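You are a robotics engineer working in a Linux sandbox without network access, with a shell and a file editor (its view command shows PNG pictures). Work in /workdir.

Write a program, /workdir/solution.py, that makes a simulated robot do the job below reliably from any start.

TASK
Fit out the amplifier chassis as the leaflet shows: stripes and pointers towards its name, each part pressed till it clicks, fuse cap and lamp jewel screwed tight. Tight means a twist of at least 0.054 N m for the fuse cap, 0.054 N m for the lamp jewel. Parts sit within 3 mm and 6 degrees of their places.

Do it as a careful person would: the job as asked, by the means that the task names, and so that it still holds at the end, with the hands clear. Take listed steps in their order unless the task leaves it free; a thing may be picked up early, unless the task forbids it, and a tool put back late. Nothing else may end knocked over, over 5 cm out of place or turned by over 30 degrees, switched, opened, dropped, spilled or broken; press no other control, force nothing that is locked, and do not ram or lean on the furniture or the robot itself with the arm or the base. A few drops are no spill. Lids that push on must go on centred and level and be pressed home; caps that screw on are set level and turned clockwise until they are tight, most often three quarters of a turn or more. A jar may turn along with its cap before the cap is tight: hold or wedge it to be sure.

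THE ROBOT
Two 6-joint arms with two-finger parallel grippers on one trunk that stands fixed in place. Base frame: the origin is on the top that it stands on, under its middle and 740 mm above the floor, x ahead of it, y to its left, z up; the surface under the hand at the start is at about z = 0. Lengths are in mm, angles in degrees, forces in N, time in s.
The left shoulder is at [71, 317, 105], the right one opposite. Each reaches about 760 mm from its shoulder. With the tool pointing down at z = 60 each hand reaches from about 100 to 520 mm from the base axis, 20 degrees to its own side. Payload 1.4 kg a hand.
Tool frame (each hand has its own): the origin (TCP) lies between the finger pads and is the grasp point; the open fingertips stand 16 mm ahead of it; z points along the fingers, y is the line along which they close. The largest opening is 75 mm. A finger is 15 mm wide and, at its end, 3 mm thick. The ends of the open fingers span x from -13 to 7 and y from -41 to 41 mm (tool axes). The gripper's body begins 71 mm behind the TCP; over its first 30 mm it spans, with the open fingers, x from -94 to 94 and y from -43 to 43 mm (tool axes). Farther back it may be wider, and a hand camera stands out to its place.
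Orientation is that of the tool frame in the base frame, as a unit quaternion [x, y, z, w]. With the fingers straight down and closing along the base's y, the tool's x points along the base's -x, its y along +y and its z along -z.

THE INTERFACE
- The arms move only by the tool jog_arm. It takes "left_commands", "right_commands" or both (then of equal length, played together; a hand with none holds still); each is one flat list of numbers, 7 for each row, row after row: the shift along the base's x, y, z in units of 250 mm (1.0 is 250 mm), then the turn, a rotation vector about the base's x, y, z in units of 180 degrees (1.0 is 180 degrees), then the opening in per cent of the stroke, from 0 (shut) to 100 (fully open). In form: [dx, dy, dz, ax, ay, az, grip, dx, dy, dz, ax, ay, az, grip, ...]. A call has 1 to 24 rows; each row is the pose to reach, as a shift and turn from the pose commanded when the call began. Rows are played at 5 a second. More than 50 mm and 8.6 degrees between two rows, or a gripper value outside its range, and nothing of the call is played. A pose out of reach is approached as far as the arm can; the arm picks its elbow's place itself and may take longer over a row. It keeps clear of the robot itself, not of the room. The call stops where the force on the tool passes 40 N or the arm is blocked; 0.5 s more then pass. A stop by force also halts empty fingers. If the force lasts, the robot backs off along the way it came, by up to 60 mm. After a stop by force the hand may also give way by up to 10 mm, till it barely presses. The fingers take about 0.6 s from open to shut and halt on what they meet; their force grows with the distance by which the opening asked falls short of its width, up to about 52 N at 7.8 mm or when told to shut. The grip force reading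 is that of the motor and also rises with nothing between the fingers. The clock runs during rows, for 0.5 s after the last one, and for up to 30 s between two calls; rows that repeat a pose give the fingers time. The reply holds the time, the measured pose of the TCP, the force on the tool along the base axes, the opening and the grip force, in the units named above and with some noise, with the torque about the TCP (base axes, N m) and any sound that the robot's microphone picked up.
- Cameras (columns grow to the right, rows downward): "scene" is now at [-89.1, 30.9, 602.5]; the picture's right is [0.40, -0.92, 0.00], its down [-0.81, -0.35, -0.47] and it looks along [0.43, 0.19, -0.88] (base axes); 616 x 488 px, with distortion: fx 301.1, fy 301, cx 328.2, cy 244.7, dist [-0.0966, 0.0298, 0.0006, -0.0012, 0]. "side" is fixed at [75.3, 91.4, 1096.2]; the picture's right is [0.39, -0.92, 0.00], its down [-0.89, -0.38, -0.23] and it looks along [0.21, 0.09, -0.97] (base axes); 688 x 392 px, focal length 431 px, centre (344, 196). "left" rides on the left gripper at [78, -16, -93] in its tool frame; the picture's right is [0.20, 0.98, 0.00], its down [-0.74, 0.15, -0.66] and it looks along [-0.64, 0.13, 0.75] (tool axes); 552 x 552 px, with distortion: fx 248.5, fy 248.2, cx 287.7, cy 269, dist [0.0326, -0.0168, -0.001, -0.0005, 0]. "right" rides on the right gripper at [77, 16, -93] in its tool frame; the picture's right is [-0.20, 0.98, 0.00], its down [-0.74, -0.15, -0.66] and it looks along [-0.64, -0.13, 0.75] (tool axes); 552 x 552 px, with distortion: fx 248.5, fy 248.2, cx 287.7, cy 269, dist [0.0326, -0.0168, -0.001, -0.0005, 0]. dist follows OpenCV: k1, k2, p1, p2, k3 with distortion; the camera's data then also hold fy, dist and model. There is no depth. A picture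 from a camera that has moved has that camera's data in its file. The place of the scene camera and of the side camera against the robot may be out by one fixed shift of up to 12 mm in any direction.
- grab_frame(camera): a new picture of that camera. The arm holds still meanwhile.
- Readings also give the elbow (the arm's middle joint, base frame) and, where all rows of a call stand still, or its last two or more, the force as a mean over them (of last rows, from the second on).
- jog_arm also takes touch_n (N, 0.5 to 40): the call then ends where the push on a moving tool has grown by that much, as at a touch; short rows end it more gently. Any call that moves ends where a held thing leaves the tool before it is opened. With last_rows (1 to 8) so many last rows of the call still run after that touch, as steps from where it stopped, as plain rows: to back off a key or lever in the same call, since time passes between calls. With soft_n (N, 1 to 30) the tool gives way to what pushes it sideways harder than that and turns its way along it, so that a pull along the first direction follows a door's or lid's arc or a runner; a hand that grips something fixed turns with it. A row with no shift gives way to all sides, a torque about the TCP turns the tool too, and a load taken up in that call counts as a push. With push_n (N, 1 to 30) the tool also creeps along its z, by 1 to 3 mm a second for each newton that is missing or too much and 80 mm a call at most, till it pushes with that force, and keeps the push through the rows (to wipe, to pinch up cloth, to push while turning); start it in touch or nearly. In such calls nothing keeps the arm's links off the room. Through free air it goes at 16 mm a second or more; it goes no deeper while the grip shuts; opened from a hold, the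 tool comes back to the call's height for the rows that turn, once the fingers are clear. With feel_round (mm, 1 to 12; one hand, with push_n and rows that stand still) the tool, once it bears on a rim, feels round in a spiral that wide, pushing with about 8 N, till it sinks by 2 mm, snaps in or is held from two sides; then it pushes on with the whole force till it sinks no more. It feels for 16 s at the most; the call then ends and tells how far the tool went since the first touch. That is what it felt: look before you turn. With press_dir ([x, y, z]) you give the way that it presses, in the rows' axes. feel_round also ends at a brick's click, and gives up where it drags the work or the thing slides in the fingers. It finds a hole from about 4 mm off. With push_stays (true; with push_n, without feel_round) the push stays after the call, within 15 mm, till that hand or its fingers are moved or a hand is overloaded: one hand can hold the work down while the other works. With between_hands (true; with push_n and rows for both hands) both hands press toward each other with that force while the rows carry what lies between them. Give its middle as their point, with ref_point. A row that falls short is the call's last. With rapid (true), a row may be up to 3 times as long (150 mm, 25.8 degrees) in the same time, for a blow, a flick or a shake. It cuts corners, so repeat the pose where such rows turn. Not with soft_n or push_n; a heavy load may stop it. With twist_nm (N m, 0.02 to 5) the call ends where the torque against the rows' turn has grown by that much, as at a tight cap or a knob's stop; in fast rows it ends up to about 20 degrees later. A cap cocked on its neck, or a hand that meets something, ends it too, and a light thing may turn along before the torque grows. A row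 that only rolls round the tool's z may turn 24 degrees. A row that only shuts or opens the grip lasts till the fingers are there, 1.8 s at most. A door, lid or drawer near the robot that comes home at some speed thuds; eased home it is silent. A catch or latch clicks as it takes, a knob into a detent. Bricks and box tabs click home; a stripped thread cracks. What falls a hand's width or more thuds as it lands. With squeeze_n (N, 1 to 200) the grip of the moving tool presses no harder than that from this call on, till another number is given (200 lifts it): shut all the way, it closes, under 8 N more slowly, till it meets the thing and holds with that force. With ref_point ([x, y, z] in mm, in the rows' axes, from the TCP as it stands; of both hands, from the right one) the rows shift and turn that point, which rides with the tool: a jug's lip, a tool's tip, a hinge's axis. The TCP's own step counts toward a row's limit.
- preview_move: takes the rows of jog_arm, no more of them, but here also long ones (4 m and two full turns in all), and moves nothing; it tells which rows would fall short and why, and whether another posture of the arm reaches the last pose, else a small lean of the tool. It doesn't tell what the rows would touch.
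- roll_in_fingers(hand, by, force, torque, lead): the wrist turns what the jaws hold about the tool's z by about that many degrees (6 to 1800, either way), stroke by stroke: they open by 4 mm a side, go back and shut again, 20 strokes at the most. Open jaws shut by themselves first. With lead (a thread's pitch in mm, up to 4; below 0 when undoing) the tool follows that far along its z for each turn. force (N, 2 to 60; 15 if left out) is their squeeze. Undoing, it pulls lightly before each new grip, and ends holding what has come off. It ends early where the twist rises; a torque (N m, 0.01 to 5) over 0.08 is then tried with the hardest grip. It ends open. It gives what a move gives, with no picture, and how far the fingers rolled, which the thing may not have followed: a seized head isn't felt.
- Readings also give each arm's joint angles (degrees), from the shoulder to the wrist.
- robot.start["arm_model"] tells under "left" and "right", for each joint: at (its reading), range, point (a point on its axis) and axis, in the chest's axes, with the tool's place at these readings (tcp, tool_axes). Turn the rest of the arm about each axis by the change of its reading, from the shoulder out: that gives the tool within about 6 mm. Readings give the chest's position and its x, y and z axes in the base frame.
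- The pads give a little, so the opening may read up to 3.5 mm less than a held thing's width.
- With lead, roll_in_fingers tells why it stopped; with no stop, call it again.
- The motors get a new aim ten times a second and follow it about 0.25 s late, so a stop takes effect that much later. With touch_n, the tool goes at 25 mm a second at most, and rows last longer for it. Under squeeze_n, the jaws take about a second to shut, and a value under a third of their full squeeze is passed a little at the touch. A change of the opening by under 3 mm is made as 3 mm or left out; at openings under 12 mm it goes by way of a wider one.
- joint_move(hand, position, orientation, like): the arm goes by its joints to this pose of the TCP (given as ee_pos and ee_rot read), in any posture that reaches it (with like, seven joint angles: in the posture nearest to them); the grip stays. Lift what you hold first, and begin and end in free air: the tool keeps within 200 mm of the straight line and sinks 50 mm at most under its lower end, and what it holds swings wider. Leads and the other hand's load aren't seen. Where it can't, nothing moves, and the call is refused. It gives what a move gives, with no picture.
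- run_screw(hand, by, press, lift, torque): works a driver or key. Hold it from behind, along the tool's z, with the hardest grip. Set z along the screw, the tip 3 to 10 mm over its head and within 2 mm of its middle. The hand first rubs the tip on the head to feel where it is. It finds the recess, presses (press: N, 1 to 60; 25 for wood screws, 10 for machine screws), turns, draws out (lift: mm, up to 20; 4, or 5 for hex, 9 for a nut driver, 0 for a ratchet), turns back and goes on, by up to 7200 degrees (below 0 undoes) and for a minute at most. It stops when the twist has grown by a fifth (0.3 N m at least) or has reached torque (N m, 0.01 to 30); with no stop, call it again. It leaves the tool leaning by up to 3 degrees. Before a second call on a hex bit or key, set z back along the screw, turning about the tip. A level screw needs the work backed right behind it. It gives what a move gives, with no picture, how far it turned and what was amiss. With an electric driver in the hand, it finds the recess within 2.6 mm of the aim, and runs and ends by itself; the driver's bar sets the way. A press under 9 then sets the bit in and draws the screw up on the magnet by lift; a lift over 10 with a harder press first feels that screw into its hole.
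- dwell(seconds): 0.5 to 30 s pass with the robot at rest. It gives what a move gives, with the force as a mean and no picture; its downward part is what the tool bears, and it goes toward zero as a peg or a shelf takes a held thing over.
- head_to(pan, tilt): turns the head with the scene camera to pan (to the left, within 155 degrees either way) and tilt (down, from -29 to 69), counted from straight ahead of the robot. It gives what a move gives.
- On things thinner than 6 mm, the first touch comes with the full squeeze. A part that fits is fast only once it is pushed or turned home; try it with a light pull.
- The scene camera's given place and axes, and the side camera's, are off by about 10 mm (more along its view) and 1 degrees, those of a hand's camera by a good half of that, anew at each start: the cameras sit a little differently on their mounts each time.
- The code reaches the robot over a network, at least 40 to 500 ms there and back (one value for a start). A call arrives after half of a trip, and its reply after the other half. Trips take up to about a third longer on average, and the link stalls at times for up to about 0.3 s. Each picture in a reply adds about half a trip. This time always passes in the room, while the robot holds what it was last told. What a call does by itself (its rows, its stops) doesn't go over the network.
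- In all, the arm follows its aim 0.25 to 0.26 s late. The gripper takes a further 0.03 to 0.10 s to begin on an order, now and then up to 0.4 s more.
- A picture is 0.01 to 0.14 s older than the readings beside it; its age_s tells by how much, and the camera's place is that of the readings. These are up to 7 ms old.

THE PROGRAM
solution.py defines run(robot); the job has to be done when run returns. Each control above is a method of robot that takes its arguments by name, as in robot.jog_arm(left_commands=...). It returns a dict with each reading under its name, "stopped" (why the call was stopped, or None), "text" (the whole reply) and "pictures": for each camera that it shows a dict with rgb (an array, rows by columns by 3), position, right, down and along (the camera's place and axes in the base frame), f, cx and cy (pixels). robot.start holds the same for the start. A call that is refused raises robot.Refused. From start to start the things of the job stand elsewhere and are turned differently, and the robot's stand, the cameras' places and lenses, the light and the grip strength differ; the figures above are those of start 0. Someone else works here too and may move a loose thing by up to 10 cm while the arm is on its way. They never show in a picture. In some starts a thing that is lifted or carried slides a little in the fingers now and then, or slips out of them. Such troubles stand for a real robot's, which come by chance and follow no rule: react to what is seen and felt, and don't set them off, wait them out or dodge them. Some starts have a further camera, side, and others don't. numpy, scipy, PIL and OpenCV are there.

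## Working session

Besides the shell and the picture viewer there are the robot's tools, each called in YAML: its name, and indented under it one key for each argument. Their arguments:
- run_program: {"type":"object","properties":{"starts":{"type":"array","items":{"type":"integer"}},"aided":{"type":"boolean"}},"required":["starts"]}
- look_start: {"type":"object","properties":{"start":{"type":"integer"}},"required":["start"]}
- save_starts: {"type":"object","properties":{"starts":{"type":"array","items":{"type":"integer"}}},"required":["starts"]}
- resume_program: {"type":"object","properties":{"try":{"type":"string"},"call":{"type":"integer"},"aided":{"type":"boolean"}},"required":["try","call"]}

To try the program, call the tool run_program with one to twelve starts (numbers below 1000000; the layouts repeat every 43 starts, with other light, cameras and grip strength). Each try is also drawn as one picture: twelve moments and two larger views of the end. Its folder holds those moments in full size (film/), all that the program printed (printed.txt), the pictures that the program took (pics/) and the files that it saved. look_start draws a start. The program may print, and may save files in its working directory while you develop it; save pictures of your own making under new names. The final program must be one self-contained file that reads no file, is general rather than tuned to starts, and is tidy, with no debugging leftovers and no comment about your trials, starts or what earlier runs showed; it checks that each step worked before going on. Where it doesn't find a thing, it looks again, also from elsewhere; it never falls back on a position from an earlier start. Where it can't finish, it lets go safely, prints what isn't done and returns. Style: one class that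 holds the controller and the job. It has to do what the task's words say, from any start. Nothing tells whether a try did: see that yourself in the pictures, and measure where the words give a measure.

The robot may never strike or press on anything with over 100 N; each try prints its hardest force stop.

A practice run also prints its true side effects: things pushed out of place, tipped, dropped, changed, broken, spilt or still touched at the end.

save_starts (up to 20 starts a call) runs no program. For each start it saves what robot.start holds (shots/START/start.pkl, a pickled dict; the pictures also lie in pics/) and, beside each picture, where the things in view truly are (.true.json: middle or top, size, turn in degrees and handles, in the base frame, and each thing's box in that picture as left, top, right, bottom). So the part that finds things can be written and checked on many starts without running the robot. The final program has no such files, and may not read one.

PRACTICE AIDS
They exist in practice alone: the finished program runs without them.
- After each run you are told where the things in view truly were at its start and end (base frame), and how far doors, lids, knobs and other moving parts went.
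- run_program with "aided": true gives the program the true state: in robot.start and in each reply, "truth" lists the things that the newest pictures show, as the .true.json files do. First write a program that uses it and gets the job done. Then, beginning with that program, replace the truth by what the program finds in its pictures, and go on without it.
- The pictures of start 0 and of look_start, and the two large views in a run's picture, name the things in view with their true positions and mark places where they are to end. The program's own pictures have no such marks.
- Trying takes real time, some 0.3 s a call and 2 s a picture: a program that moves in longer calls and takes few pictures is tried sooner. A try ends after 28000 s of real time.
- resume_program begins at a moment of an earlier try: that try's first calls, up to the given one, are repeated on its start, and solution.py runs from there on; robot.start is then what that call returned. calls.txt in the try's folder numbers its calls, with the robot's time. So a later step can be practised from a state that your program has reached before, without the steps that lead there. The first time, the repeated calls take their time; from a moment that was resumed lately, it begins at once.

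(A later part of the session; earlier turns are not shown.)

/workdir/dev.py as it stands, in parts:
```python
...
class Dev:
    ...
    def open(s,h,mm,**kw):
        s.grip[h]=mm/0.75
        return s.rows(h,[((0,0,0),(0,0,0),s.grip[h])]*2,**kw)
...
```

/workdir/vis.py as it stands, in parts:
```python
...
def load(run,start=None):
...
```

```bash
cd /workdir && cat src/g_find.py src/h_move.py
```

```text
    # ------------------------------------------------------------ measuring a part

    def hidden(self, view, points, part):
        """Which of these points lie outside a view, or behind the hand, the chassis or another part."""
        eye = view.pose[:3, 3]
        pixels = project(view, points)
        hidden = ((pixels < 3) | (pixels > np.array(view.grey.shape[::-1]) - 4)).any(1)
        hidden |= self.behind_chassis(view, points)
        distances = np.linalg.norm(points - eye, axis=1, keepdims=True)
        steps = np.arange(70, 165, 2.5)
        rays = eye + ((points - eye) / distances)[:, None] * steps[:, None]
        hidden |= (inside_gripper(view.opening, carry(inverse(view.tool), rays)) & (steps < distances - 3)).any(1)
        rays = np.linspace(points, eye, 50)[1:]
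        for other in self.parts:
            if other is not part and other.pose is not None:
                local = carry(inverse(other.pose), rays)
                if np.hypot(local[::2, ::8, 0], local[::2, ::8, 1]).min(initial=99) < 35:
                    hidden |= inside_body(other.kind.profile, local, 1.0).any(0)
        return hidden

    def part_outline(self, view, part, pose, sunk, striped):
        """Points and tangents of the edges that a part at this pose shows in a view, in the part's frame."""
        eye = carry(inverse(pose), view.pose[None, :3, 3])[0]
        points, tangents = body_outline(part.kind, eye)
        if striped:
            points, tangents = (np.vstack(pair) for pair in zip((points, tangents), stripe_outline(part.kind)))
        shown = (points[:, 2] >= sunk) & ~behind_body(part.kind, points, eye) & ~self.hidden(view, carry(pose, points), part)
        return points[shown], tangents[shown]

    def fit_part(self, part, pose, views, spread, frame=None, sunk=-1.0, striped=False, reaches=(10, 4, 2)):
        """Lays a part's outline on the edges of the views, moving it within a spread about a frame.

        Returns its pose and the share of its outline that lies on an edge."""
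        frame = pose if frame is None else frame
        within = inverse(frame) @ pose

        def outlines(step):
            moved = frame @ to_pose(step)
            for view in views:
                points, tangents = self.part_outline(view, part, moved @ within, sunk, striped)
                yield view, moved, carry(within, points), tangents @ within[:3, :3].T, np.zeros(len(points))

        step, _, support = fit_outline(outlines, np.array(spread, float), reaches)
        return frame @ to_pose(step) @ within, support

    # ------------------------------------------------------------ finding a part

    def ground(self, points):
        """Height of the table, of a tray's floor or of the chassis' top under these points."""
        heights = np.zeros(points.shape[:-1])
        for name, half, top in (("left", TRAY_HALF, TRAY_FLOOR), ("right", TRAY_HALF, TRAY_FLOOR),
                                ("chassis", FURNITURE[0][1:4:2], CHASSIS_TOP)):
            heights[(np.abs(carry(inverse(self.place(name)), points)[..., :2]) < half).all(-1)] = top
        return heights

    def prepare(self, views, part):
        """Prepares views for a part: their tints, and the pixels that nothing else accounts for."""
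        shapes = [carry(other.pose, other.kind.hull) for other in self.parts if other is not part and other.pose is not None]
        shapes += [carry(self.chassis, box_points(*box, 0, top, 30)) for *box, top in FURNITURE[1:3]]
        shapes += [turned_points([(62, 0), (62, 150)], 30) + [*base[:2], 0] for base in self.base.values()]
        box, lid = (carry(self.chassis, box_points(*FURNITURE[0][:4], low, 0, 30)) for low in (-CHASSIS_TOP, 0))
        for view in views:
            if not hasattr(view, "tints"):
                view.tints = tints(view.rgb / view.grey_level)
            view.open = np.ones_like(view.free)
            for shape, value in ((box, 0), (lid, 1), *((shape, 0) for shape in shapes)):
                ahead = shape[(shape - view.pose[:3, 3]) @ view.pose[:3, 2] > 10]
                if len(ahead):
                    cv2.fillConvexPoly(view.open, cv2.convexHull(np.round(project(view, ahead)).astype(np.int32)), value)
            view.open *= view.free

    def paint_scores(self, kind, poses, views):
        """How well the views show a kind's colours on it, and not beside it, at each of these poses (up to 1)."""
        feet, axes = poses[:, None, :3, 3].astype(np.float32), poses[:, None, :3, 2].astype(np.float32)
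        front, aside, height, tint, share = kind.dabs.T
        total, seen = 0.0, 0.0
        for view in views:
            across = unit(np.cross(axes, view.pose[:3, 3].astype(np.float32) - feet))
            points = feet + front[:, None] * np.cross(across, axes) + aside[:, None] * across + height[:, None] * axes
            column, row = np.moveaxis(np.rint(project(view, points)).astype(np.int32), -1, 0)
            row, column = row.clip(0, len(view.open) - 1), column.clip(0, view.open.shape[1] - 1)
            total += view.tints[tint.astype(int), row, column] * view.open[row, column]
            seen += view.open[row, column]
        return (total + 0.12) / (seen + 0.3) @ share

    def candidates(self, part, views, centre, reach):
        """The few poses round a place, upright or lying, at which the views show a part's colours best."""
        kind = part.kind
        spots = level_grid([*centre[:2], 0], reach, reach, 4).reshape(-1, 3)
        poses = [shift(*spots[:, :2].T, self.ground(spots))]
        spots = level_grid([*centre[:2], 0], reach, reach, 4 + kind.radius / 3).reshape(-1, 3)
        lying = turn("z", np.arange(0, 360, 15)) @ turn("y", 90) @ shift(0, 0, -kind.height / 2)
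        poses.append((shift(*spots[:, :2].T, self.ground(spots) + kind.radius)[:, None] @ lying).reshape(-1, 4, 4))
        for group, spread in zip(poses, ((4, 4, 1, 1, 1, 0), (5, 5, 5, 10, 10, 0))):
            scores = np.concatenate([self.paint_scores(kind, chunk, views) for chunk in np.array_split(group, 8)])
            middles = carry(group, [(0, 0, kind.height / 2)])[:, 0]
            for _ in range(3):
                best = scores.argmax()
                if scores[best] < 0.25:
                    break
                middle, down = group[best] @ shift(0, 0, kind.height / 2), shift(0, 0, -kind.height / 2)
                step = search(lambda steps: self.paint_scores(kind, middle @ to_pose(steps) @ down, views)
                              - 0.004 * ((steps / np.add(spread, 1e-9)) ** 2).sum(1), np.array(spread), 4, 600)
                yield middle @ to_pose(step) @ down
                alike = group[:, :3, 2] @ group[best, :3, 2] > 0
                scores[alike & (np.linalg.norm(middles - middles[best], axis=1) < kind.height / 2 + 5)] = -1

    def judge(self, part, pose, views):
        """A part's pose fitted to the views, and how sure they make it that the part is there (1 is fairly sure)."""
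        middle = pose @ shift(0, 0, part.kind.height / 2)
        spread = (2.5, 2.5, 0.4, 0.8, 0.8, 0) if is_upright(pose) else (3, 3, 3, 4, 4, 0)
        pose, support = self.fit_part(part, pose, views, spread, middle, part.sunk - 1)
        if len(views) > 1:
            counts = [len(self.part_outline(view, part, pose, part.sunk - 1, False)[0]) for view in views]
            supports = [self.fit_part(part, pose, [view], (1, 1, 1, 0.3, 0.3, 0), middle, part.sunk - 1, reaches=(4, 2))[1]
                        for view in views]
            support = np.dot(counts, supports) / (sum(counts) + 20)
        paint = self.paint_scores(part.kind, pose[None], views)[0]
        return pose, min(paint + 1.6 * support, 5 * paint, 4.5 * support)

    def find_stripe(self, part, views):
        """Turns a part's pose to where the views show its stripe, or else to where they could not have shown it."""
        kind, yaws = part.kind, np.arange(-180, 180, 3)
        line = spread_along([(-radius, 0, height) for radius, height in kind.stripe], 2.5)[1:-1]
        lines = carry(turn("z", yaws), np.vstack([line + [0, k * (kind.stripe_width / 2 + 2), 0] for k in (0, -1, 1)]))
        middles, total, seen = lines[:, :len(line)].reshape(-1, 3), 0.0, 0.0
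        for view in views:
            eye = carry(inverse(part.pose), view.pose[None, :3, 3])[0]
            facing = ((unit(middles * [1, 1, 0]) * unit(eye - middles)).sum(1) > 0.12) | (middles[:, 2] > kind.height)
            shown = (facing & ~self.hidden(view, carry(part.pose, middles), part)).reshape(len(yaws), -1)
            values = sample(view.tints[TINTS.index(kind.stripe_tint)], project(view, carry(part.pose, lines)))
            on, left, right = np.split(values, 3, 1)
            total += ((on - np.maximum(left, right)).clip(0) * shown).mean(1)
            seen += shown.mean(1)
        scores = np.convolve(np.tile(total / (seen + 0.2), 3), [0.25, 0.5, 0.25], "same")[len(yaws):-len(yaws)]
        if scores.max() > 0.22:
            part.pose = part.pose @ turn("z", yaws[scores.argmax()])
            fitted, _ = self.fit_part(part, part.pose, views, (0, 0, 0, 0, 0, 4), None, part.sunk - 1, True, (3, 2))
            part.pose, part.turn_known = fitted, True
        elif not part.turn_known:
            part.pose = part.pose @ turn("z", 180 + heading(seen @ turn("z", yaws)[:, :2, 0]))
        return scores.max() > 0.22

    def measure(self, part, views):
        """Measures a resting part anew. False if the views don't show it where it was."""
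        self.prepare(views, part)
        start = part.pose
        if is_upright(start):
            start = shift(*start[:2, 3], part.foot) @ turn("z", heading(start[:3, 0]))
        pose, sureness = self.judge(part, start, views)
        if sureness < 1:
            return False
        part.pose = pose
        if part.kind.stripe and is_upright(pose):
            self.find_stripe(part, views)
        return True

    def best_match(self, part, views, centre, reach, rejected=()):
        """The pose round a place at which the views show a part best, or None."""
        self.prepare(views, part)
        part.sunk, best = 0, (0.85, None)
        for pose in self.candidates(part, views, centre, reach):
            if all(np.linalg.norm(pose[:3, 3] - other[:3, 3]) > 15 for other in rejected):
                pose, sureness = self.judge(part, pose, views)
                best = max(best, (sureness, pose), key=lambda match: match[0])
        return best[1]

    def look(self, point, distance, earlier=(), without=()):
        """A view of a point, by the nearer hand if it can."""
        nearer = min(HANDS, key=lambda hand: np.linalg.norm(self.base[hand] - point))
        for hand in (nearer, self.other(nearer)):
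            try:
                self.set_opening(hand, OPEN)
                return self.look_at(hand, point, distance, 62, earlier, without)
            except Setback as setback:
                last = setback
        raise last

    def lose(self, part):
        part.last, part.pose, part.turn_known = part.pose[:3, 3], None, False

    def locate(self, part, views=()):
        """Looks for a missing part, first round the place where it was last, then further and further away."""
        views, rejected = list(views), []
        rounds = [(0, 0)] * 2 + [radius * turn("z", angle)[:2, 0] for radius in (110, 220) for angle in range(90, 450, 60)]
        for offset in rounds:
            spot = part.last + [*offset, 0]
            spot[2] = self.ground(spot[None])[0] + 20
            self.unseen = [turned_points([(200, part.kind.height + 15), (0, part.kind.height + 15)], 1.3) + part.last * [1, 1, 0]]
            try:
                if views or np.any(offset):
                    match = self.best_match(part, views[-5:], part.last, 280, rejected)
                    if match is not None and self.confirm(part, match):
                        return
                    rejected += [] if match is None else [match]
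                for _ in range(1 if views else 2):
                    views.append(self.look(spot, 210, views[-2:]))
            except Setback:
                continue
            finally:
                self.unseen = []
        raise Setback(f"a {part.kind.name} is not to be found")

    def confirm(self, part, pose):
        """Takes two close views of where a part seems to be, and measures it if it is there."""
        middle = carry(pose, [(0, 0, part.kind.height / 2)])[0]
        part.pose, views = pose, []
        try:
            for _ in range(2):
                views.append(self.look(middle, 165, views, [part]))
        finally:
            part.pose = None
        part.pose = self.best_match(part, views, middle, 30)
        if part.pose is not None:
            self.note_support(part)
            if not self.measure(part, views):
                part.pose = None
        return part.pose is not None

    def note_support(self, part):
        """Notes from a part's pose whether it stands in a holder or a socket, and how high."""
        part.sunk, part.foot, part.spot = 0, self.ground(part.pose[None, :3, 3])[0], None
        for spot in self.seats + self.holders:
            gap = self.where(spot)[:3, 3] - part.pose[:3, 3]
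            if spot.suits(part) and is_upright(part.pose) and np.linalg.norm(gap[:2]) < 5:
                rest = part.kind.rest if spot.final else 0
                part.sunk, part.foot, part.spot = spot.sunk - rest, self.where(spot)[2, 3] + rest, spot

    # ------------------------------------------------------------ choosing a move

    def where(self, spot):
        """Pose of a part that is at home in a spot."""
        return self.place(spot.landmark) @ spot.local

    def fixture_pose(self, spot):
        return self.place(spot.landmark) @ spot.fixture.local

    def grasp_costs(self, hand, kind, grasps, pose, layers, rise, push=0.0):
        """What each grasp of a part at this pose costs; infinite if it can't be made.

        The hand comes and goes along its fingers, the part goes straight up or down by the rise."""
        tools = pose @ grasps.tool
        stations = np.stack([*(tools @ shift(0, 0, -share * grasps.retreat)[:, None] for share in (0, 0.5, 1)),
                             shift(0, 0, rise / 2) @ tools, shift(0, 0, rise) @ tools], -3)
        joints = self.joints_for(hand, stations)
        room = self.joint_room(hand, joints).min(-1)
        if push:
            pushing = joints[..., 0, :] + push * GIVE * self.levers(hand, joints[..., 0, :], inverse(grasps.tool)[..., :3, 3])
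            camera = carry(self.links(hand, pushing)[-1], box_points(*HAND_BOXES[2], 35)) - self.base[hand]
            room = np.minimum(room, self.joint_room(hand, pushing))
            room[np.linalg.norm(camera[..., :2], axis=-1).min(-1) < 62] = -1
        usable = room > 1.5
        margin = np.full(room.shape, -99.0)
        margin[usable] = clearance(layers, stations[usable], gripper_points(kind.opening)).min(-1)
        cost = 10 / (1 + margin.clip(0) / 1.5) + 4 / (1 + room.clip(0) / 4) + (grasps.tilt[:, None] / 45) ** 2
        return np.where(margin >= 0, cost, np.inf)

    def has_room(self, kind, spot, layers):
        """Whether a part fits into a spot and can be lowered into it."""
        pose = self.where(spot)
        body = carry(pose, kind.hull)
        body = body[(kind.hull[:, 2] > spot.sunk + 4) & (body[:, 2] > self.ground(pose[None, :3, 3])[0] + 6)]
        return clearance(layers, np.eye(4), body) >= 2

    def free_spots(self, part, layers, lying):
        """Some bare places, well apart, where a part could be stood or laid."""
        kind, spots = part.kind, []
        grid = carry(self.chassis, level_grid((-30, 30, 0), 160, 480, 10).reshape(-1, 3))
        grid[:, 2] = self.ground(grid)
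        bare = layers[-1][map_cells(grid)] < grid[:, 2] + MARGINS[-1] + 1
        for step in MARGINS[-1] * turn("z", np.arange(0, 360, 45))[:, :3, 0]:
            bare &= self.ground(grid + step) == grid[:, 2]
        grid = grid[bare]
        near = part.pose[:3, 3] if lying else (part.pose[:3, 3] + self.chassis[:3, 3]) / 2
        for _ in range(7 if lying else 14):
            if not len(grid):
                break
            point = grid[np.linalg.norm(grid - near, axis=1).argmin()]
            grid = grid[np.linalg.norm(grid - point, axis=1) > 65]
            poses = [np.eye(4)]
            if lying:
                poses = turn("z", np.arange(0, 360, 30)) @ shift(0, 0, kind.radius) @ turn("y", 90) @ shift(0, 0, -kind.height / 2)
            spots += [make_spot("chassis", inverse(self.chassis) @ shift(*point) @ pose) for pose in poses]
        return spots

    def stands(self, part, seat, layers):
        """The spots in which a part can stand for a while."""
        kind = part.kind
        if kind.holder is None:
            spots = self.free_spots(part, layers, False)
        else:
            spots = [holder for holder in self.holders if holder.suits(part)]
            if seat and kind.socket == "octal":
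                spots.append(make_spot("chassis", seat.local @ shift(0, 0, kind.rest), kind.stem - kind.rest, seat.fixture))
        return [spot for spot in spots if self.has_room(kind, spot, layers)]

    def plan_move(self, part, seat):
        """The first of the moves that take a part to a seat best, directly or by way of other spots, or None."""
        kind, count = part.kind, len(AZIMUTHS)
        layers = {hand: self.obstacles(hand, [part]) for hand in HANDS}

        def costs(pose, sunk, push=0.0):
            return np.array([self.grasp_costs(hand, kind, kind.grasps, pose, layers[hand], sunk + RISE, push) for hand in HANDS])

        def stop(spot, grasps, onward):
            return SimpleNamespace(spot=spot, grasps=grasps, onward=onward)

        here = costs(part.pose, part.sunk)
        onward = np.where((AZIMUTHS == 0) | (kind.stripe is None), 0.0, np.inf)
        stops = [stop(seat, costs(self.where(seat), seat.sunk, PUSHES[-1] * (kind.fastening == "press")), onward)]
        if kind.socket and not self.has_room(kind, seat, layers["left"]) or not np.isfinite(here).any():
            return None
        best = None
        for detours in range(4):
            if detours:
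                spots = self.stands(part, seat, layers["left"])
                if detours > 1 and not is_upright(part.pose):
                    spots = [spot for spot in self.free_spots(part, layers["left"], True) if self.has_room(kind, spot, layers["left"])]
                for spot, later in product(spots, [list(stops)]):
                    grasps, onward = costs(self.where(spot), spot.sunk), np.full(count, np.inf)
                    for after in later if np.isfinite(grasps).any() else ():
                        moves = turn_costs(grasps, after.grasps).min((0, 1, 2))
                        onward = np.minimum(onward, turn_costs(moves, after.onward).min(0) + DETOUR)
                    stops.append(stop(spot, grasps, onward))
            for option in stops:
                if option.spot.final and kind.stripe and not part.turn_known:
                    continue
                onward = option.onward if is_upright(part.pose) or kind.stripe is None else option.onward.min()
                totals = turn_costs(here, option.grasps) + onward + 1e-3 * np.abs(wrapped(AZIMUTHS))
                if totals.min() < (best.cost if best else np.inf):
                    hand, style, azimuth, swing = np.unravel_index(totals.argmin(), totals.shape)
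                    best = SimpleNamespace(
                        cost=totals.min(), part=part, hand=list(HANDS)[hand], grasp=kind.grasps.tool[style, azimuth],
                        retreat=kind.grasps.retreat[style], spot=option.spot, yaw=AZIMUTHS[swing])
            if best and best.cost < 14 + 30 * detours:
                break
        return best
```

```bash
cd /workdir && cat src/i_hand.py src/j_job.py; cat devfit.py vis.py show.sh
```

```text
    # ------------------------------------------------------------ handling a part

    def holds(self, hand):
        return self.reply[hand + "_opening"] > max(self.held[hand].kind.width - 7, 2.5)

    def pick(self, move):
        """Takes a part and lifts it clear of its holder."""
        hand, part, kind = move.hand, move.part, move.part.kind
        tool, planned = part.pose @ move.grasp, part.pose
        self.set_opening(hand, kind.opening)
        self.travel(hand, self.joints_for(hand, tool @ shift(0, 0, -move.retreat)))
        for attempt in range(5):
            self.settle(hand)
            view = self.steady_view(hand)
            if not self.measure(part, [view]):
                self.lose(part)
                self.glide(hand, tool @ shift(0, 0, -move.retreat))
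                raise Setback(f"a {kind.name} is not where it was")
            turned = heading((inverse(planned) @ part.pose)[:3, 0])
            if attempt == 0 and (abs(turned) > 20 or np.linalg.norm((part.pose - planned)[:3, 3]) > 6):
                raise Setback(f"a {kind.name} stands otherwise than it seemed")
            tool = part.pose @ turn("z", -turned) @ move.grasp
            if attempt and (np.abs((inverse(view.tool) @ tool)[:3, 3]) < np.multiply((1.2, 1.5, 1.2), attempt)).all():
                break
            self.glide(hand, tool @ inverse(view.wobble))
        self.set_opening(hand, 0, squeeze_n=kind.squeeze)
        self.held[hand] = part
        if not self.holds(hand) or self.reply[hand + "_opening"] > 2 * kind.radius + 2:
            self.let_go(hand, move.retreat)
            raise Setback(f"the {hand} hand did not get hold of a {kind.name}")
        part.in_hand = inverse(view.tool) @ part.pose
        part.in_hand = part.gripped = shift(0, -part.in_hand[1, 3], 0) @ part.in_hand
        if not move.spot.final or kind.stripe is None:
            move.yaw += turned
        rise, part.sunk, part.spot = part.sunk + RISE, 0, None
        self.glide(hand, shift(0, 0, rise) @ tool @ inverse(view.wobble), 6)

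    def let_go(self, hand, retreat):
        """Opens the fingers and draws them back."""
        part, self.held[hand] = self.held[hand], None
        self.set_opening(hand, part.kind.opening)
        self.glide(hand, self.true_tool(hand, self.aimed_joints(hand)) @ shift(0, 0, -retreat))

    def measure_held(self, hand, view, striped):
        """Measures how a part sits in the fingers: as it was gripped, unless it has clearly slid or tipped."""
        part = self.held[hand]
        gripped = view.tool @ part.gripped
        local = inverse(part.gripped)
        frame = gripped @ shift(0, 0, local[2, 3]) @ turn("z", heading(local[:3, 1]) - 90)
        within = inverse(frame) @ gripped
        self.prepare([view], part)
        firm, support = self.fit_part(part, gripped, [view], (1.0, 0.25, 0.5, 0.4, 1.2, 0), frame, reaches=(4, 2))
        spread = np.array((3, 1e-3, 4, 1e-3, 10, 1e-3))
        step = search(lambda steps: self.paint_scores(part.kind, frame @ to_pose(steps) @ within, [view])
                      - 0.01 * ((steps / spread) ** 2).sum(1), spread, 4, 600)
        moved = frame @ to_pose(step)
        slid, slid_support = self.fit_part(part, moved @ within, [view], (3, 0.25, 4, 0.4, 6, 0), moved, reaches=(12, 5, 2))
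        part.pose = slid if slid_support > support + 0.08 else firm
        if striped and not self.find_stripe(part, [view]) and not part.turn_known:
            raise Setback(f"the stripe of a {part.kind.name} does not show")
        part.in_hand = inverse(view.tool) @ part.pose
        if slid_support > support + 0.08:
            part.gripped = part.in_hand

    def sight_goal(self, hand, spot, yaw):
        """Looks at the held part and its spot; returns the tool's pose at which it is at home there."""
        part = self.held[hand]
        self.settle(hand)
        view = self.steady_view(hand)
        self.measure_held(hand, view, spot.final and part.kind.stripe is not None)
        goal = self.where(spot) @ turn("z", yaw)
        if spot.fixture and (spot.landmark != "chassis" or view.marks < 4):
            expected = self.fixture_pose(spot)
            seen, support = self.fit_part(spot.fixture, expected, [view], (1.5, 1.5, 0.3, 0, 0, 0), reaches=(6, 2.5))
            if support > 0.45:
                goal = seen @ inverse(expected) @ goal
        return goal @ inverse(part.in_hand) @ inverse(view.wobble)

    def lower(self, hand, tool, top, bottom):
        """Lowers the held part with a slight wobble; returns how far above its goal it stays."""
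        count = 4 * int(min(top - bottom, 40) / 4)
        heights = [*np.linspace(top, bottom, count + 2), bottom, bottom]
        wobble = np.outer([1, 1, -1, -1] * (count // 4) + [0.5, -0.5, 0, 0], DITHER)
        self.play(hand, self.joints_for(hand, shift(0, 0, heights) @ tool) + wobble)
        return self.foot_gap(hand, tool)[2]

    def foot_gap(self, hand, tool):
        """How far the held part's foot is from where it would be with the tool at a pose."""
        return ((self.tool(hand) - tool) @ self.held[hand].in_hand)[:3, 3]

    def press(self, hand, tool):
        """Presses the held part straight down, harder and harder, till it clicks."""
        joints = self.joints_for(hand, tool)
        lead = GIVE * self.levers(hand, joints, self.held[hand].in_hand[:3, 3])
        try:
            for before, force in zip((0, *PUSHES), PUSHES):
                if self.clicks or np.linalg.norm(self.foot_gap(hand, tool)[:2]) > 3 + before / 8:
                    break
                self.play(hand, joints + np.outer([*np.linspace(before, force, 7)[1:], force], lead))
        finally:
            self.follow(hand, [joints], 8)
        return self.clicks > 0

    def put(self, hand, spot, yaw, retreat):
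        """Puts the held part into a spot, presses it home if that is its seat, and lets go."""
        part = self.held[hand]
        kind, rest = part.kind, part.kind.rest if spot.final else 0
        above = lambda height: shift(0, 0, spot.sunk + height) @ tool
        tool = self.where(spot) @ turn("z", yaw) @ inverse(part.in_hand)
        self.travel(hand, self.joints_for(hand, above(RISE)))
        tool = self.sight_goal(hand, spot, yaw)
        for offset in PECKS:
            if clearance(self.obstacles(hand), tool, gripper_points(2 * kind.radius)) < -1.5:
                raise Setback(f"a {kind.name} sits too badly in the fingers")
            self.glide(hand, above(4), 6)
            tool = shift(*offset, 0) @ self.sight_goal(hand, spot, yaw)
            self.glide(hand, above(3), 6)
            self.clicks = 0
            height = self.lower(hand, tool, spot.sunk + 3, rest - (5 if spot.sunk else 2))
            if not spot.sunk or height < rest + min(4, (spot.sunk - rest) / 2):
                if not spot.final or kind.fastening != "press" or self.press(hand, tool):
                    break
            self.glide(hand, above(6), 6)
        else:
            raise Setback(f"a {kind.name} does not go into its place")
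        part.pose = self.where(spot) @ turn("z", yaw)
        if spot.final and kind.fastening != "screw":
            spot.done = True
        else:
            self.glide(hand, shift(0, 0, height - 1) @ tool)
        self.note_support(part)
        self.let_go(hand, retreat)

    def screw(self, part):
        """Turns a cap that rests on its thread clockwise, stroke by stroke, till two strokes meet a clear twist."""
        kind, seat = part.kind, part.spot
        style = np.flatnonzero(kind.grasps.tilt == 0)[0]
        options = []
        for hand in HANDS:
            costs = self.grasp_costs(hand, kind, kind.grasps, self.where(seat), self.obstacles(hand, [part]), RISE)[style]
            for steps, first in product(range(4, 13), range(len(costs))):
                options.append((np.roll(costs, -first)[:steps + 1].max() - 0.6 * steps, hand, AZIMUTHS[first], 10 * steps))
        cost, hand, end, stroke = min(options)
        if not np.isfinite(cost):
            raise Setback(f"no hand has room to turn the {kind.name}")
        retreat = kind.grasps.retreat[style]

        def tool(angle, height):
            return shift(0, 0, height) @ self.where(seat) @ turn("z", end + angle) @ kind.grasps.tool[style, 0]

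        self.set_opening(hand, kind.opening)
        self.travel(hand, self.joints_for(hand, tool(stroke, kind.rest + retreat)))
        self.settle(hand)
        view = self.steady_view(hand)
        if not self.measure(part, [view]):
            self.lose(part)
            raise Setback(f"the {kind.name} is not on its thread")
        joints = lambda angles, height: self.joints_for(hand, tool(angles, height) @ inverse(view.wobble))
        self.glide(hand, tool(stroke, kind.rest) @ inverse(view.wobble))
        twists, marks = [], np.linspace(stroke, 0, int(stroke / 25) + 2)
        while not seat.done and len(twists) * stroke < MOST_TURNS * 360:
            height = kind.rest * max(1 - len(twists) * stroke / 720, 0) + 1
            self.follow(hand, joints(marks[::-1] if twists else marks[:1], height))
            self.settle(hand, 1.2)
            self.set_opening(hand, 0, squeeze_n=kind.squeeze)
            moments = []
            for start, stop in zip(marks, marks[1:]):
                self.follow(hand, joints(np.linspace(start, stop, 3)[1:], height - 7))
                moments.append(self.reply[hand + "_moment"][2])
            self.follow(hand, joints(marks[-1:], height))
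            self.set_opening(hand, kind.opening)
            twists.append(np.array(moments))
            seat.done = len(twists) > 2 and min(twists[-1].max(), twists[-2].max()) > np.median(twists[0]) + TIGHT
        self.glide(hand, tool(0, retreat))
        if not seat.done:
            raise Setback(f"the {kind.name} does not come tight")

    # ------------------------------------------------------------ the job

    def lay_out(self):
        """Lists the parts, their holders and their seats, the seats in the leaflet's order."""
        shapes = {name: make_shape(((0, 0), (radius, 0), (radius, height), (0, height)), (height,))
                  for name, (radius, height) in FIXTURES.items()}

        def fixture(name, x, y, z):
            return name and SimpleNamespace(name=name, kind=shapes[name], local=shift(x, y, z))

        for kind in self.kinds.values():
            for x, y, z in kind.seats:
                self.seats.append(make_spot("chassis", shift(x, y, z), kind.stem, fixture(kind.socket, x, y, 0), kind))
            for tray, x, y, z in kind.slots:
                holder = fixture(kind.holder, x, y, TRAY_FLOOR)
                slot = make_spot(tray, shift(x, y, z), TRAY_FLOOR + holder.kind.height + 1 - z if holder else 0, holder)
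                self.holders += [slot] if holder else []
                self.parts.append(SimpleNamespace(kind=kind, slot=slot, pose=None, turn_known=False))

    def survey(self):
        """Finds the chassis, calibrates both arms on it and finds the parts."""
        score, chassis = self.find_chassis(self.make_view(self.robot.start["pictures"]["scene"]))
        self.set_landmark("chassis", chassis)
        for hand, side in HANDS.items():
            self.set_landmark(hand, chassis @ shift(0, -side * TRAY_OFFSET, -CHASSIS_TOP))
        self.lay_out()
        self.unseen = [carry(chassis, box_points(*box, top, top, 1.3)) for *box, top in UNSEEN]
        for hand in HANDS:
            self.hand_view(hand)
            self.rise(hand, 45)
        views = []
        for hand, point, distance in SURVEY:
            for _ in range(3):
                try:
                    views.append(self.look_at(hand, carry(self.chassis, [point])[0], distance, 62, views[-3:]))
                    break
                except Setback as setback:
                    print(setback)
        self.anchor_again(views)
        self.unseen = []
        near = lambda part: [view for view in views if view.hand == part.slot.landmark][-5:]
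        for part in self.parts:
            part.pose = self.where(part.slot)
            self.note_support(part)
        for part in self.parts:
            if not self.measure(part, near(part)):
                self.lose(part)
        for part in self.parts:
            if part.pose is None:
                self.locate(part, near(part))

    def loose_parts(self):
        return [part for part in self.parts if not (part.pose is not None and part.spot and part.spot.done)]

    def advance(self, seat):
        """Makes one move towards filling a seat."""
        for part in self.loose_parts():
            if part.pose is None:
                self.locate(part)
        parts = [part for part in self.loose_parts() if part.kind is seat.kind]
        for part in parts:
            if part.spot is seat and seat.kind.fastening == "screw":
                return self.screw(part)
        moves = []
        for part in sorted(parts, key=lambda part: not is_upright(part.pose)):
            if is_upright(part.pose) or not moves:
                moves += filter(None, [self.plan_move(part, seat)])
        for part in self.loose_parts():
            if not moves and not is_upright(part.pose):
                moves += filter(None, [self.plan_move(part, next(s for s in self.seats if s.kind is part.kind and not s.done))])
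        if not moves:
            raise Setback(f"no hand can bring a {seat.kind.name} to its place")
        move = min(moves, key=lambda move: move.cost)
        self.pick(move)
        self.put(move.hand, move.spot, move.yaw, move.retreat)
        self.check(move.part, move.hand)

    def check(self, part, hand):
        """Looks whether a part that was just let go has stayed."""
        if part.spot and part.spot.done:
            part.foot, part.sunk = self.where(part.spot)[2, 3], part.spot.sunk * bool(part.spot.fixture)
        self.take_reply(self.robot.dwell(seconds=0.5))
        self.measure(part, [self.steady_view(hand)])

    def recover(self):
        raise SystemExit

    def work(self):
        self.survey()
        for seat in self.seats:
            for _ in range(MOST_MOVES):
                if seat.done:
                    break
                try:
                    self.advance(seat)
                except Setback as setback:
                    print(setback)
                    self.recover()
            if not seat.done:
                return
"""development subclass: logs views and replies"""
import sys; sys.path.insert(0,'/workdir')
from core import *
import core,pickle,time,traceback
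np.set_printoptions(precision=2,suppress=True,linewidth=170)
class Dev(AmplifierFitter):
    def __init__(s,robot):
        s.log=[];s.plays=[];s.tag='';s.t0=time.process_time();super().__init__(robot)
    def grab(s,camera):
        r=s.robot.grab_frame(camera=camera);v=s.make_view(r['pictures'][camera]);v.truth=r.get('truth');v.camera=camera;v.tag=s.tag
        v.n=len(s.log);s.log.append(v);return v
    def play(s,h,joints,**o):
        st=super().play(h,joints,**o);r=s.reply
        s.plays.append(dict(hand=h,aim=np.array(joints[-1]),q=s.joints(h),F=r[h+'_contact_force'],M=r[h+'_moment'],o=o,st=st,t=r['time_s'],n=len(joints),text=r['text']));return st
    def save(s):
        out=[]
        for v in s.log:
            w=SimpleNamespace(**{k:x for k,x in vars(v).items() if k not in('gradients','grey','colour','odds','ground')});w.rgb=v.rgb.astype(np.uint8);w.free=v.free.astype(np.uint8);out.append(w)
        pickle.dump(dict(views=out,plays=s.plays,state={k:getattr(s,k) for k in ('places','landmark','calibration','fixes','finger_fix','mount')}),open('views.pkl','wb'))
    def begin(s):
        c=s.find_chassis(s.make_view(s.robot.start['pictures']['scene']))[1];s.set_landmark('chassis',c)
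        for h,k in HANDS.items(): s.set_landmark(h,c@shift(0,-k*TRAY_OFFSET,-CHASSIS_TOP))
        s.unseen=[(-160,170,150,560,62),(-130,130,-445,-175,25)]
        for h in HANDS: s.hand_view(h);s.rise(h,45)
    def views(s,h,pts,d,e=62):
        vs=[]
        for p in pts: vs.append(s.look_at(h,carry(s.chassis,[p])[0],d,e,vs[-3:]))
        return vs
    def survey(s):
        s.begin()
        vs=s.views('right',[(-30,-70,0),(-30,-70,0)],190)
        vs+=s.views('right',[(0,-290,-30),(30,-310,-30),(-20,-330,-30)],210)
        vs+=s.views('left',[(-30,50,0),(-30,50,0)],190)
        vs+=s.views('left',[(0,290,-20),(30,330,-20),(40,430,-30),(0,440,-30)],220)
        s.anchor_again(vs)
        th=list({(t['name'],tuple(t['centre'])):t for v in s.log for t in v.truth}.values())
        k=[t for t in th if t['name']=='control knob'];s.x0=k[0]['centre'][0];s.yc=max(t['centre'][1] for t in k)+230
        s.unseen=[]
        for k in s.kinds.values():
            for (tr,x,y,z),seat in zip(k.slots,k.seats):
                P=s.place(tr)@shift(x,y,z)
                t=min((t for t in th if t['name']==k.name),key=lambda t:np.linalg.norm(carry(s.W(),[t['centre']])[0]-P[:3,3]))
                s.parts.append(SimpleNamespace(kind=k,pose=P@turn('z',t['yaw']+90),seat=shift(*seat)))
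                if tr=='left' or k.name=='glass fuse': s.holders.append(SimpleNamespace(pose=s.place(tr)@shift(x,y,z+k.stem-2*(k.name=='glass fuse')),radius={'preamp valve':12,'glass fuse':9}.get(k.name,17)))
    def W(s): return s.chassis@shift(-s.x0,-s.yc,-50)
    KEEP=('places','landmark','calibration','fixes','finger_fix','mount','parts','holders','held','aim','opening','x0','yc')
    def dump(s,name): pickle.dump({k:getattr(s,k) for k in s.KEEP},open('/workdir/st/'+name+'.pkl','wb'))
    def restore(s,name):
        vars(s).update(pickle.load(open('/workdir/st/'+name+'.pkl','rb')))
        for p in s.parts: p.kind=s.kinds[p.kind.name]
    def tell(s,h,what,ref=None):
        r=s.reply;T=s.tool(h)
        import re
        txt=[l for l in r['text'].split('\n') if not re.match(r'(left|right)_|chest|head|time_s|truth|\w+ joints allow',l)]
        print(f"{what}: t={r['time_s']:.1f} F={np.array(r[h+'_contact_force'])} M={np.array(r[h+'_moment'])} open={r[h+'_opening']} gf={r[h+'_gripper_force']}",
              '' if ref is None else f"off={np.r_[(T-ref)[:3,3],to_step(T@inverse(ref))[3:]]}",r['stopped'],' | '.join(txt)[:400])
    def true_of(s,p,cam):
        v=s.grab(cam) if cam in('scene','side') else s.hand_view(cam)
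        ts=[t for t in v.truth if t['name']==p.kind.name]
        if not ts: return print('   not in view')
        c=carry(p.pose,[(0,0,p.kind.height/2)])[0]
        t=min(ts,key=lambda t:np.linalg.norm(carry(s.W(),[t['centre']])[0]-c))
        print('   truth',np.array(t['centre'])-[s.x0,s.yc,50],t['yaw'],t['tilt'],np.array(t['foot_top_z'])-50,{k:x for k,x in t.items() if k not in('name','centre','yaw','tilt','foot_top_z','size')})
    def xpick(s,p,h,g):
        k=p.kind;G=k.grasps.tool[g];T=p.pose@G
        s.travel(h,s.joints_for(h,T@shift(0,0,-k.grasps.retreat[g])))
        s.set_opening(h,2*k.radius+FINGER_GAP);s.tag='pre';s.steady_view(h)
        s.glide(h,T);s.play(h,s.joints_for(h,T)+SHAKE);s.tag='at';s.hand_view(h)
        s.set_opening(h,0,squeeze_n=k.squeeze);s.tell(h,'shut',T)
        p.in_hand=inverse(s.tool(h))@p.pose;s.held[h]=p
        s.glide(h,shift(0,0,k.stem+10)@T,6);s.tag='lift';s.true_of(p,h)
    def xplace(s,p,h,g,goal,push,release=True):
        k=p.kind;T=goal@inverse(p.in_hand);p.pose=goal
        s.travel(h,s.joints_for(h,shift(0,0,k.stem+10)@T));s.tag='over';s.steady_view(h)
        J=lambda z:s.joints_for(h,shift(0,0,z)@T)
        s.follow(h,[J(k.stem+4)],6);s.play(h,J(k.stem+4)+SHAKE);s.tell(h,'hover',T);s.tag='hover';s.true_of(p,h)
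        n=16 if k.stem<30 else 40
        s.play(h,[J(z)+np.array([.3,.3,-.4,.7,.6,.4])*w for z,w in zip([*np.linspace(k.stem+3,0,n+2),0,0],[1,1,-1,-1]*(n//4)+[.5,-.5,0,0])]);s.tell(h,'touch',T);s.tag='touch';s.true_of(p,h)
        q=J(0);l=s.lead(h,q,p.in_hand[:3,3],[0,0,-1.]);f0=0
        for f in push:
            s.play(h,[q+l*x for x in [*np.linspace(f0,f,7)[1:],f]]);f0=f;s.tell(h,f'push{f}',T)
            if 'heard' in s.reply['text']: break
        if not release: return
        s.play(h,[q+l*x for x in [*np.linspace(f0,0,7)[1:],0]]);s.tell(h,'relax',T)
        s.set_opening(h,2*k.radius+FINGER_GAP);s.held[h]=None
        s.glide(h,T@shift(0,0,-k.grasps.retreat[g]));s.tag='after';s.true_of(p,h)
def resumed(robot,name,n=0):
    st=dict(pickle.load(open(f'/workdir/shots/{n}/start.pkl','rb')));st.update({k:v for k,v in robot.start.items() if k not in('pictures',)})
    robot.start=st;A=Dev(robot);A.restore(name);return A
from core import *
import pickle,mont
np.set_printoptions(precision=2,suppress=True,linewidth=170)
def vcam(v,C,half,res=None,n=300,up=(0,0,1)):
    """virtual camera at the view's place, looking at C; returns picture and projector"""
    C=np.array(C,float);o=v.pose[:3,3];z=unit(C-o);x=unit(np.cross(z,up));y=np.cross(z,x)
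    g=(np.arange(n)-(n-1)/2)*2*half/n
    P=C+g[None,:,None]*x+g[:,None,None]*y
    uv=project(v,P).astype(np.float32);im=cv2.remap(np.ascontiguousarray(v.rgb).astype(np.uint8),uv[...,0],uv[...,1],cv2.INTER_CUBIC)
    D=np.linalg.norm(C-o)
    def pr(X):
        d=np.asarray(X,float)-o;return np.stack([d@x,d@y],-1)/(d@z)[...,None]*D*n/(2*half)+(n-1)/2
    pr.ray=lambda u:(o,unit(C+(u[0]-(n-1)/2)*2*half/n*x+(u[1]-(n-1)/2)*2*half/n*y-o))
    return np.ascontiguousarray(im[...,::-1]),pr
def dots(im,p,c=(0,255,0)):
    for u in np.reshape(p,(-1,2)):
        if 0<=u[0]<im.shape[1]-1 and 0<=u[1]<im.shape[0]-1: im[int(round(u[1])),int(round(u[0]))]=c
def circ(x,y,z,r,n=40):
    a=np.linspace(0,2*np.pi,n,endpoint=False);return np.c_[x+r*np.cos(a),y+r*np.sin(a),a*0+z]
def box(x0,x1,y0,y1,z0,z1,n=30):
    c=np.array([(x,y,z) for x in(x0,x1) for y in (y0,y1) for z in (z0,z1)],float)
    return np.concatenate([np.linspace(c[i],c[i^b],n) for i in range(8) for b in(1,2,4) if i<i^b])
def lab(im,t): cv2.putText(im,str(t),(2,12),0,0.4,(0,255,255),1);return im
def gain(im,g=0.6): return (255*(im/255.)**g).astype(np.uint8)
def ray(v,u):
    K=np.array([[v.focal[0],0,v.centre[0]],[0,v.focal[1],v.centre[1]],[0,0,1]])
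    n=cv2.undistortPointsIter(np.array(u,float).reshape(-1,1,2),K,np.array(v.dist,float),None,None,(3,20,1e-9)).reshape(2)
    return v.pose[:3,3],unit(v.pose[:3,:3]@[*n,1])
def onz(v,u,z):
    o,d=ray(v,u);return o+d*(z-o[2])/d[2]
def load(run,start=None):
    import glob
    d=sorted(glob.glob(f'/workdir/runs/{run:03d}_start{"*" if start is None else start}'))[0]
    D=pickle.load(open(d+'/views.pkl','rb'))
    A=AmplifierFitter(SimpleNamespace(start=pickle.load(open('/workdir/shots/0/start.pkl','rb'))))
    vars(A).update(D['state'])
    for v in D['views']:
        v.rgb=v.rgb.astype(np.float32);v.grey=v.rgb.mean(2);v.free=v.free.astype(np.float32);v.gradients=gradients(v.rgb)
        if hasattr(v,'hand'): A.place_view(v)
    return A,D['views']
def upright(v): return np.ascontiguousarray(v.rgb[::-1,::-1,::-1]).astype(np.uint8)
def axis_frame(foot,top):
    z=unit(np.array(top,float)-foot);x=unit(np.cross([0.01,1,0.02],z));T=shift(*foot);T[:3,:3]=np.c_[x,np.cross(z,x),z];return T
def side(v,T,H,R=24,res=0.2,lo=-8):
    e=carry(inverse(T),[v.pose[:3,3]])[0];s=unit(np.array([-e[1],e[0],0]))
    z=np.arange(H+12,lo,-res);r=np.arange(-R,R,res)
    P=z[:,None,None]*[0,0,1]+r[None,:,None]*s
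    uv=project(v,carry(T,P)).astype(np.float32);im=gain(cv2.remap(v.rgb.astype(np.uint8),uv[...,0],uv[...,1],cv2.INTER_CUBIC))[...,::-1].copy()
    for zz in range(0,int(H)+1,5):
        y=int(round((H+12-zz)/res));cv2.line(im,(0,y),(12 if zz%10 else 6,y),(0,255,0),1)
        if zz%10==0: cv2.putText(im,str(zz),(7,y+4),0,0.35,(0,255,255),1)
    def pr(X):
        d=X-e;n=np.cross(s,[0,0,1]);Y=e+d*((-e@n)/(d@n))[:,None];return np.c_[(Y@s+R)/res,(H+12-Y[:,2])/res]
    return im,pr,e
_D={}
def data(st):
    if not _D: _D.update(pickle.load(open('/workdir/data.pkl','rb')))
    D=_D[st];A=AmplifierFitter(SimpleNamespace(start=pickle.load(open('/workdir/shots/0/start.pkl','rb'))));vars(A).update(D['state']);V=[]
    for w in D['views']:
        v=SimpleNamespace(**vars(w));v.rgb=v.rgb.astype(np.float32);v.grey=v.rgb.mean(2);v.free=v.free.astype(np.float32);v.gradients=gradients(v.rgb);V.append(v)
    return A,V,D['truth'],D['W']
STARTS=(10,11,16,20,28,32,34,42,15)
_C=[]
def close(run=None,n=None):
    if not _C: _C.extend(pickle.load(open('/workdir/close.pkl','rb')))
    out=[]
    for w in _C:
        if (run is None or w.run==run) and (n is None or w.n in np.atleast_1d(n)):
            v=SimpleNamespace(**vars(w));v.rgb=v.rgb.astype(np.float32);v.grey=v.rgb.mean(2);v.free=v.free.astype(np.float32);v.gradients=gradients(v.rgb);out.append(v)
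    return out
KS={n:make_kind(n,f) for n,f in KINDS.items()}
def standing(v,t):
    return v.W@shift(*t['centre'])@shift(0,0,-HT[t['name']]/2)@turn('z',t['yaw']+90)
def overlay(v,k,P,n=420,crop=0.3,half=None,c=(0,255,0),label=''):
    im,pr=vcam(v,carry(P,[(0,0,k.height/2)])[0],half or max(k.height*0.55,k.radius*1.5)+4,n=n,up=P[:3,2]+1e-3)
    im=gain(im,0.55);e=carry(inverse(P),[v.pose[:3,3]])[0]
    p,_=body_outline(k,e)
    if k.stripe: p=np.vstack([p,stripe_outline(k)[0]])
    p=p[~behind_body(k,p,e)]
    for u in pr(carry(P,p)): cv2.circle(im,tuple(int(round(x*4)) for x in u),3,c,-1,cv2.LINE_AA,2)
    return lab(np.ascontiguousarray(im[:,int(n*(.5-crop)):int(n*(.5+crop))]),label)
def grid(ims,cols,name='v/a.png'):
    ims=list(ims)+[ims[0]*0]*(-len(ims)%cols)
    cv2.imwrite(name,np.vstack([np.hstack(ims[i:i+cols]) for i in range(0,len(ims),cols)]))
HT=dict(zip(KINDS,(74,88,98,58,64,32,20,25,20)))
#!/bin/bash
d=$(ls -d /workdir/runs/* | tail -1); cut -c1-260 $d/printed.txt | sed 's/ None / /; s/ gf=[0-9.]*//; s/ {}//; s/  */ /g'
```

View /workdir/start0/pics/000_scene.png

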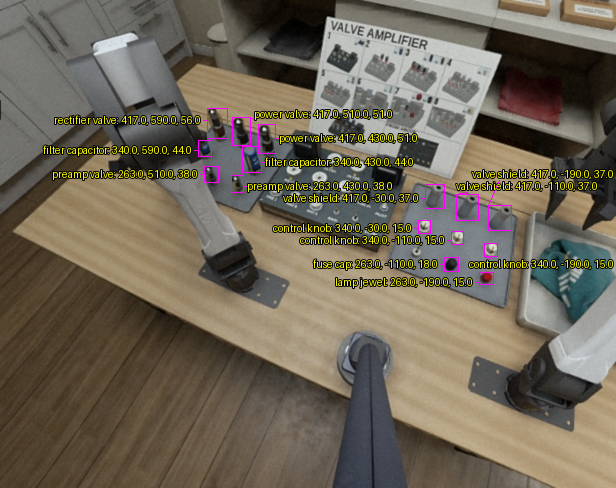

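```bash
cd /workdir && ls shots | tr '\n' ' '; ls shots/0 shots/0/pics; python3 -c "
import json;d=json.load(open('shots/0/pics/000_scene.true.json'));print(json.dumps(d)[:2500])"; ls runs/024*; head -30 runs/024*/calls.txt
```

```text
0 1 10 11 12 13 14 15 16 17 18 19 2 20 21 22 23 24 25 26 27 28 29 3 30 31 32 33 34 35 36 37 38 39 4 40 41 42 43 44 45 46 47 48 49 5 50 51 52 53 54 55 56 57 58 59 6 7 8 9 shots/0:
pics
start.pkl

shots/0/pics:
000_left.json
000_left.png
000_left.true.json
000_right.json
000_right.png
000_right.true.json
000_scene.json
000_scene.png
000_scene.true.json
000_side.json
000_side.png
000_side.true.json
{"time_s": 0.0, "things": [{"name": "filter capacitor", "centre": [340.0, 590.0, 44.0], "size": [33.0, 33.0, 74.0], "yaw": -87.0, "tilt": 0, "foot_top_z": [7.0, 81.0], "box": [198, 140, 211, 156]}, {"name": "filter capacitor", "centre": [340.0, 430.0, 44.0], "size": [33.0, 33.0, 74.0], "yaw": -80.0, "tilt": 0, "foot_top_z": [7.0, 81.0], "box": [242, 146, 261, 172]}, {"name": "rectifier valve", "centre": [417.0, 590.0, 56.0], "size": [39.0, 39.0, 98.0], "yaw": -83.0, "tilt": 0, "foot_top_z": [7.0, 105.0], "box": [207, 108, 227, 138]}, {"name": "power valve", "centre": [417.0, 510.0, 51.0], "size": [32.0, 32.0, 88.0], "yaw": -97.0, "tilt": 0, "foot_top_z": [7.0, 95.0], "box": [232, 117, 250, 145]}, {"name": "power valve", "centre": [417.0, 430.0, 51.0], "size": [32.0, 32.0, 88.0], "yaw": -95.0, "tilt": 0, "foot_top_z": [7.0, 95.0], "box": [258, 124, 275, 153]}, {"name": "preamp valve", "centre": [263.0, 590.0, 38.0], "size": [21.0, 21.0, 58.0], "yaw": -81.0, "tilt": 0, "foot_top_z": [9.0, 67.0]}, {"name": "preamp valve", "centre": [263.0, 510.0, 38.0], "size": [21.0, 21.0, 58.0], "yaw": -102.0, "tilt": 0, "foot_top_z": [9.0, 67.0], "box": [204, 166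, 218, 182]}, {"name": "preamp valve", "centre": [263.0, 430.0, 38.0], "size": [21.0, 21.0, 58.0], "yaw": -82.0, "tilt": 0, "foot_top_z": [9.0, 67.0], "box": [231, 175, 243, 192]}, {"name": "valve shield", "centre": [417.0, -30.0, 37.0], "size": [27.0, 27.0, 64.0], "yaw": -83.0, "tilt": 0, "foot_top_z": [5.0, 70.0], "box": [425, 184, 444, 208]}, {"name": "valve shield", "centre": [417.0, -110.0, 37.0], "size": [27.0, 27.0, 64.0], "yaw": -91.0, "tilt": 0, "foot_top_z": [5.0, 70.0], "box": [456, 194, 478, 220]}, {"name": "valve shield", "centre": [417.0, -190.0, 37.0], "size": [27.0, 27.0, 64.0], "yaw": -95.0, "tilt": 0, "foot_top_z": [5.0, 70.0], "box": [488, 205, 511, 230]}, {"name": "control knob", "centre": [340.0, -30.0, 15.0], "size": [27.0, 27.0, 20.0], "yaw": -95.0, "tilt": 0, "foot_top_z": [5.0, 25.0], "box": [418, 220, 430, 233]}, {"name": "control knob", "centre": [340.0, -110.0, 15.0], "size": [27.0, 27.0, 20.0], "yaw": -96.0, "tilt": 0, "foot_top_z": [5.0, 25.0], "box": [451, 231, 463, 244]}, {"name": "control knob", "centre": [340.0, -190.0, 15.0], "size": [27.0, 27.0, 20.0], "yaw": -91.0, "tilt": 0, "foot_top_z": [5.0, 25.0], "box": [484, 243, 497, 256]}, {"name": "fuse cap", "centre": [263.0, -110.0, 18.0], "size": [22.0, 22.0, 25.0], "yaw": -90.0, "tilt": 0, "foot_top_z": [5.0, 30.0], "box": [444, 25
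calls.txt
film
film.png
pics
printed.txt
solution.py
views.pkl
1 0.4 s grab_frame
2 2.3 s jog_arm
3 2.4 s grab_frame
4 4.1 s jog_arm
5 7.8 s jog_arm
6 11.7 s jog_arm
7 12.7 s dwell
8 12.8 s grab_frame
9 19.6 s jog_arm
10 20.6 s jog_arm
11 21.8 s dwell
12 21.9 s grab_frame
13 26.2 s jog_arm
14 27.3 s dwell
15 27.4 s grab_frame
16 33.7 s jog_arm
17 34.5 s jog_arm
18 35.6 s dwell
19 35.7 s grab_frame
20 39.4 s jog_arm
21 40.5 s dwell
22 40.6 s grab_frame
23 45.5 s jog_arm
24 49.1 s jog_arm
25 50.2 s dwell
26 50.3 s grab_frame
27 57.0 s jog_arm
28 58.1 s dwell
29 58.2 s grab_frame
30 62.4 s jog_arm
```

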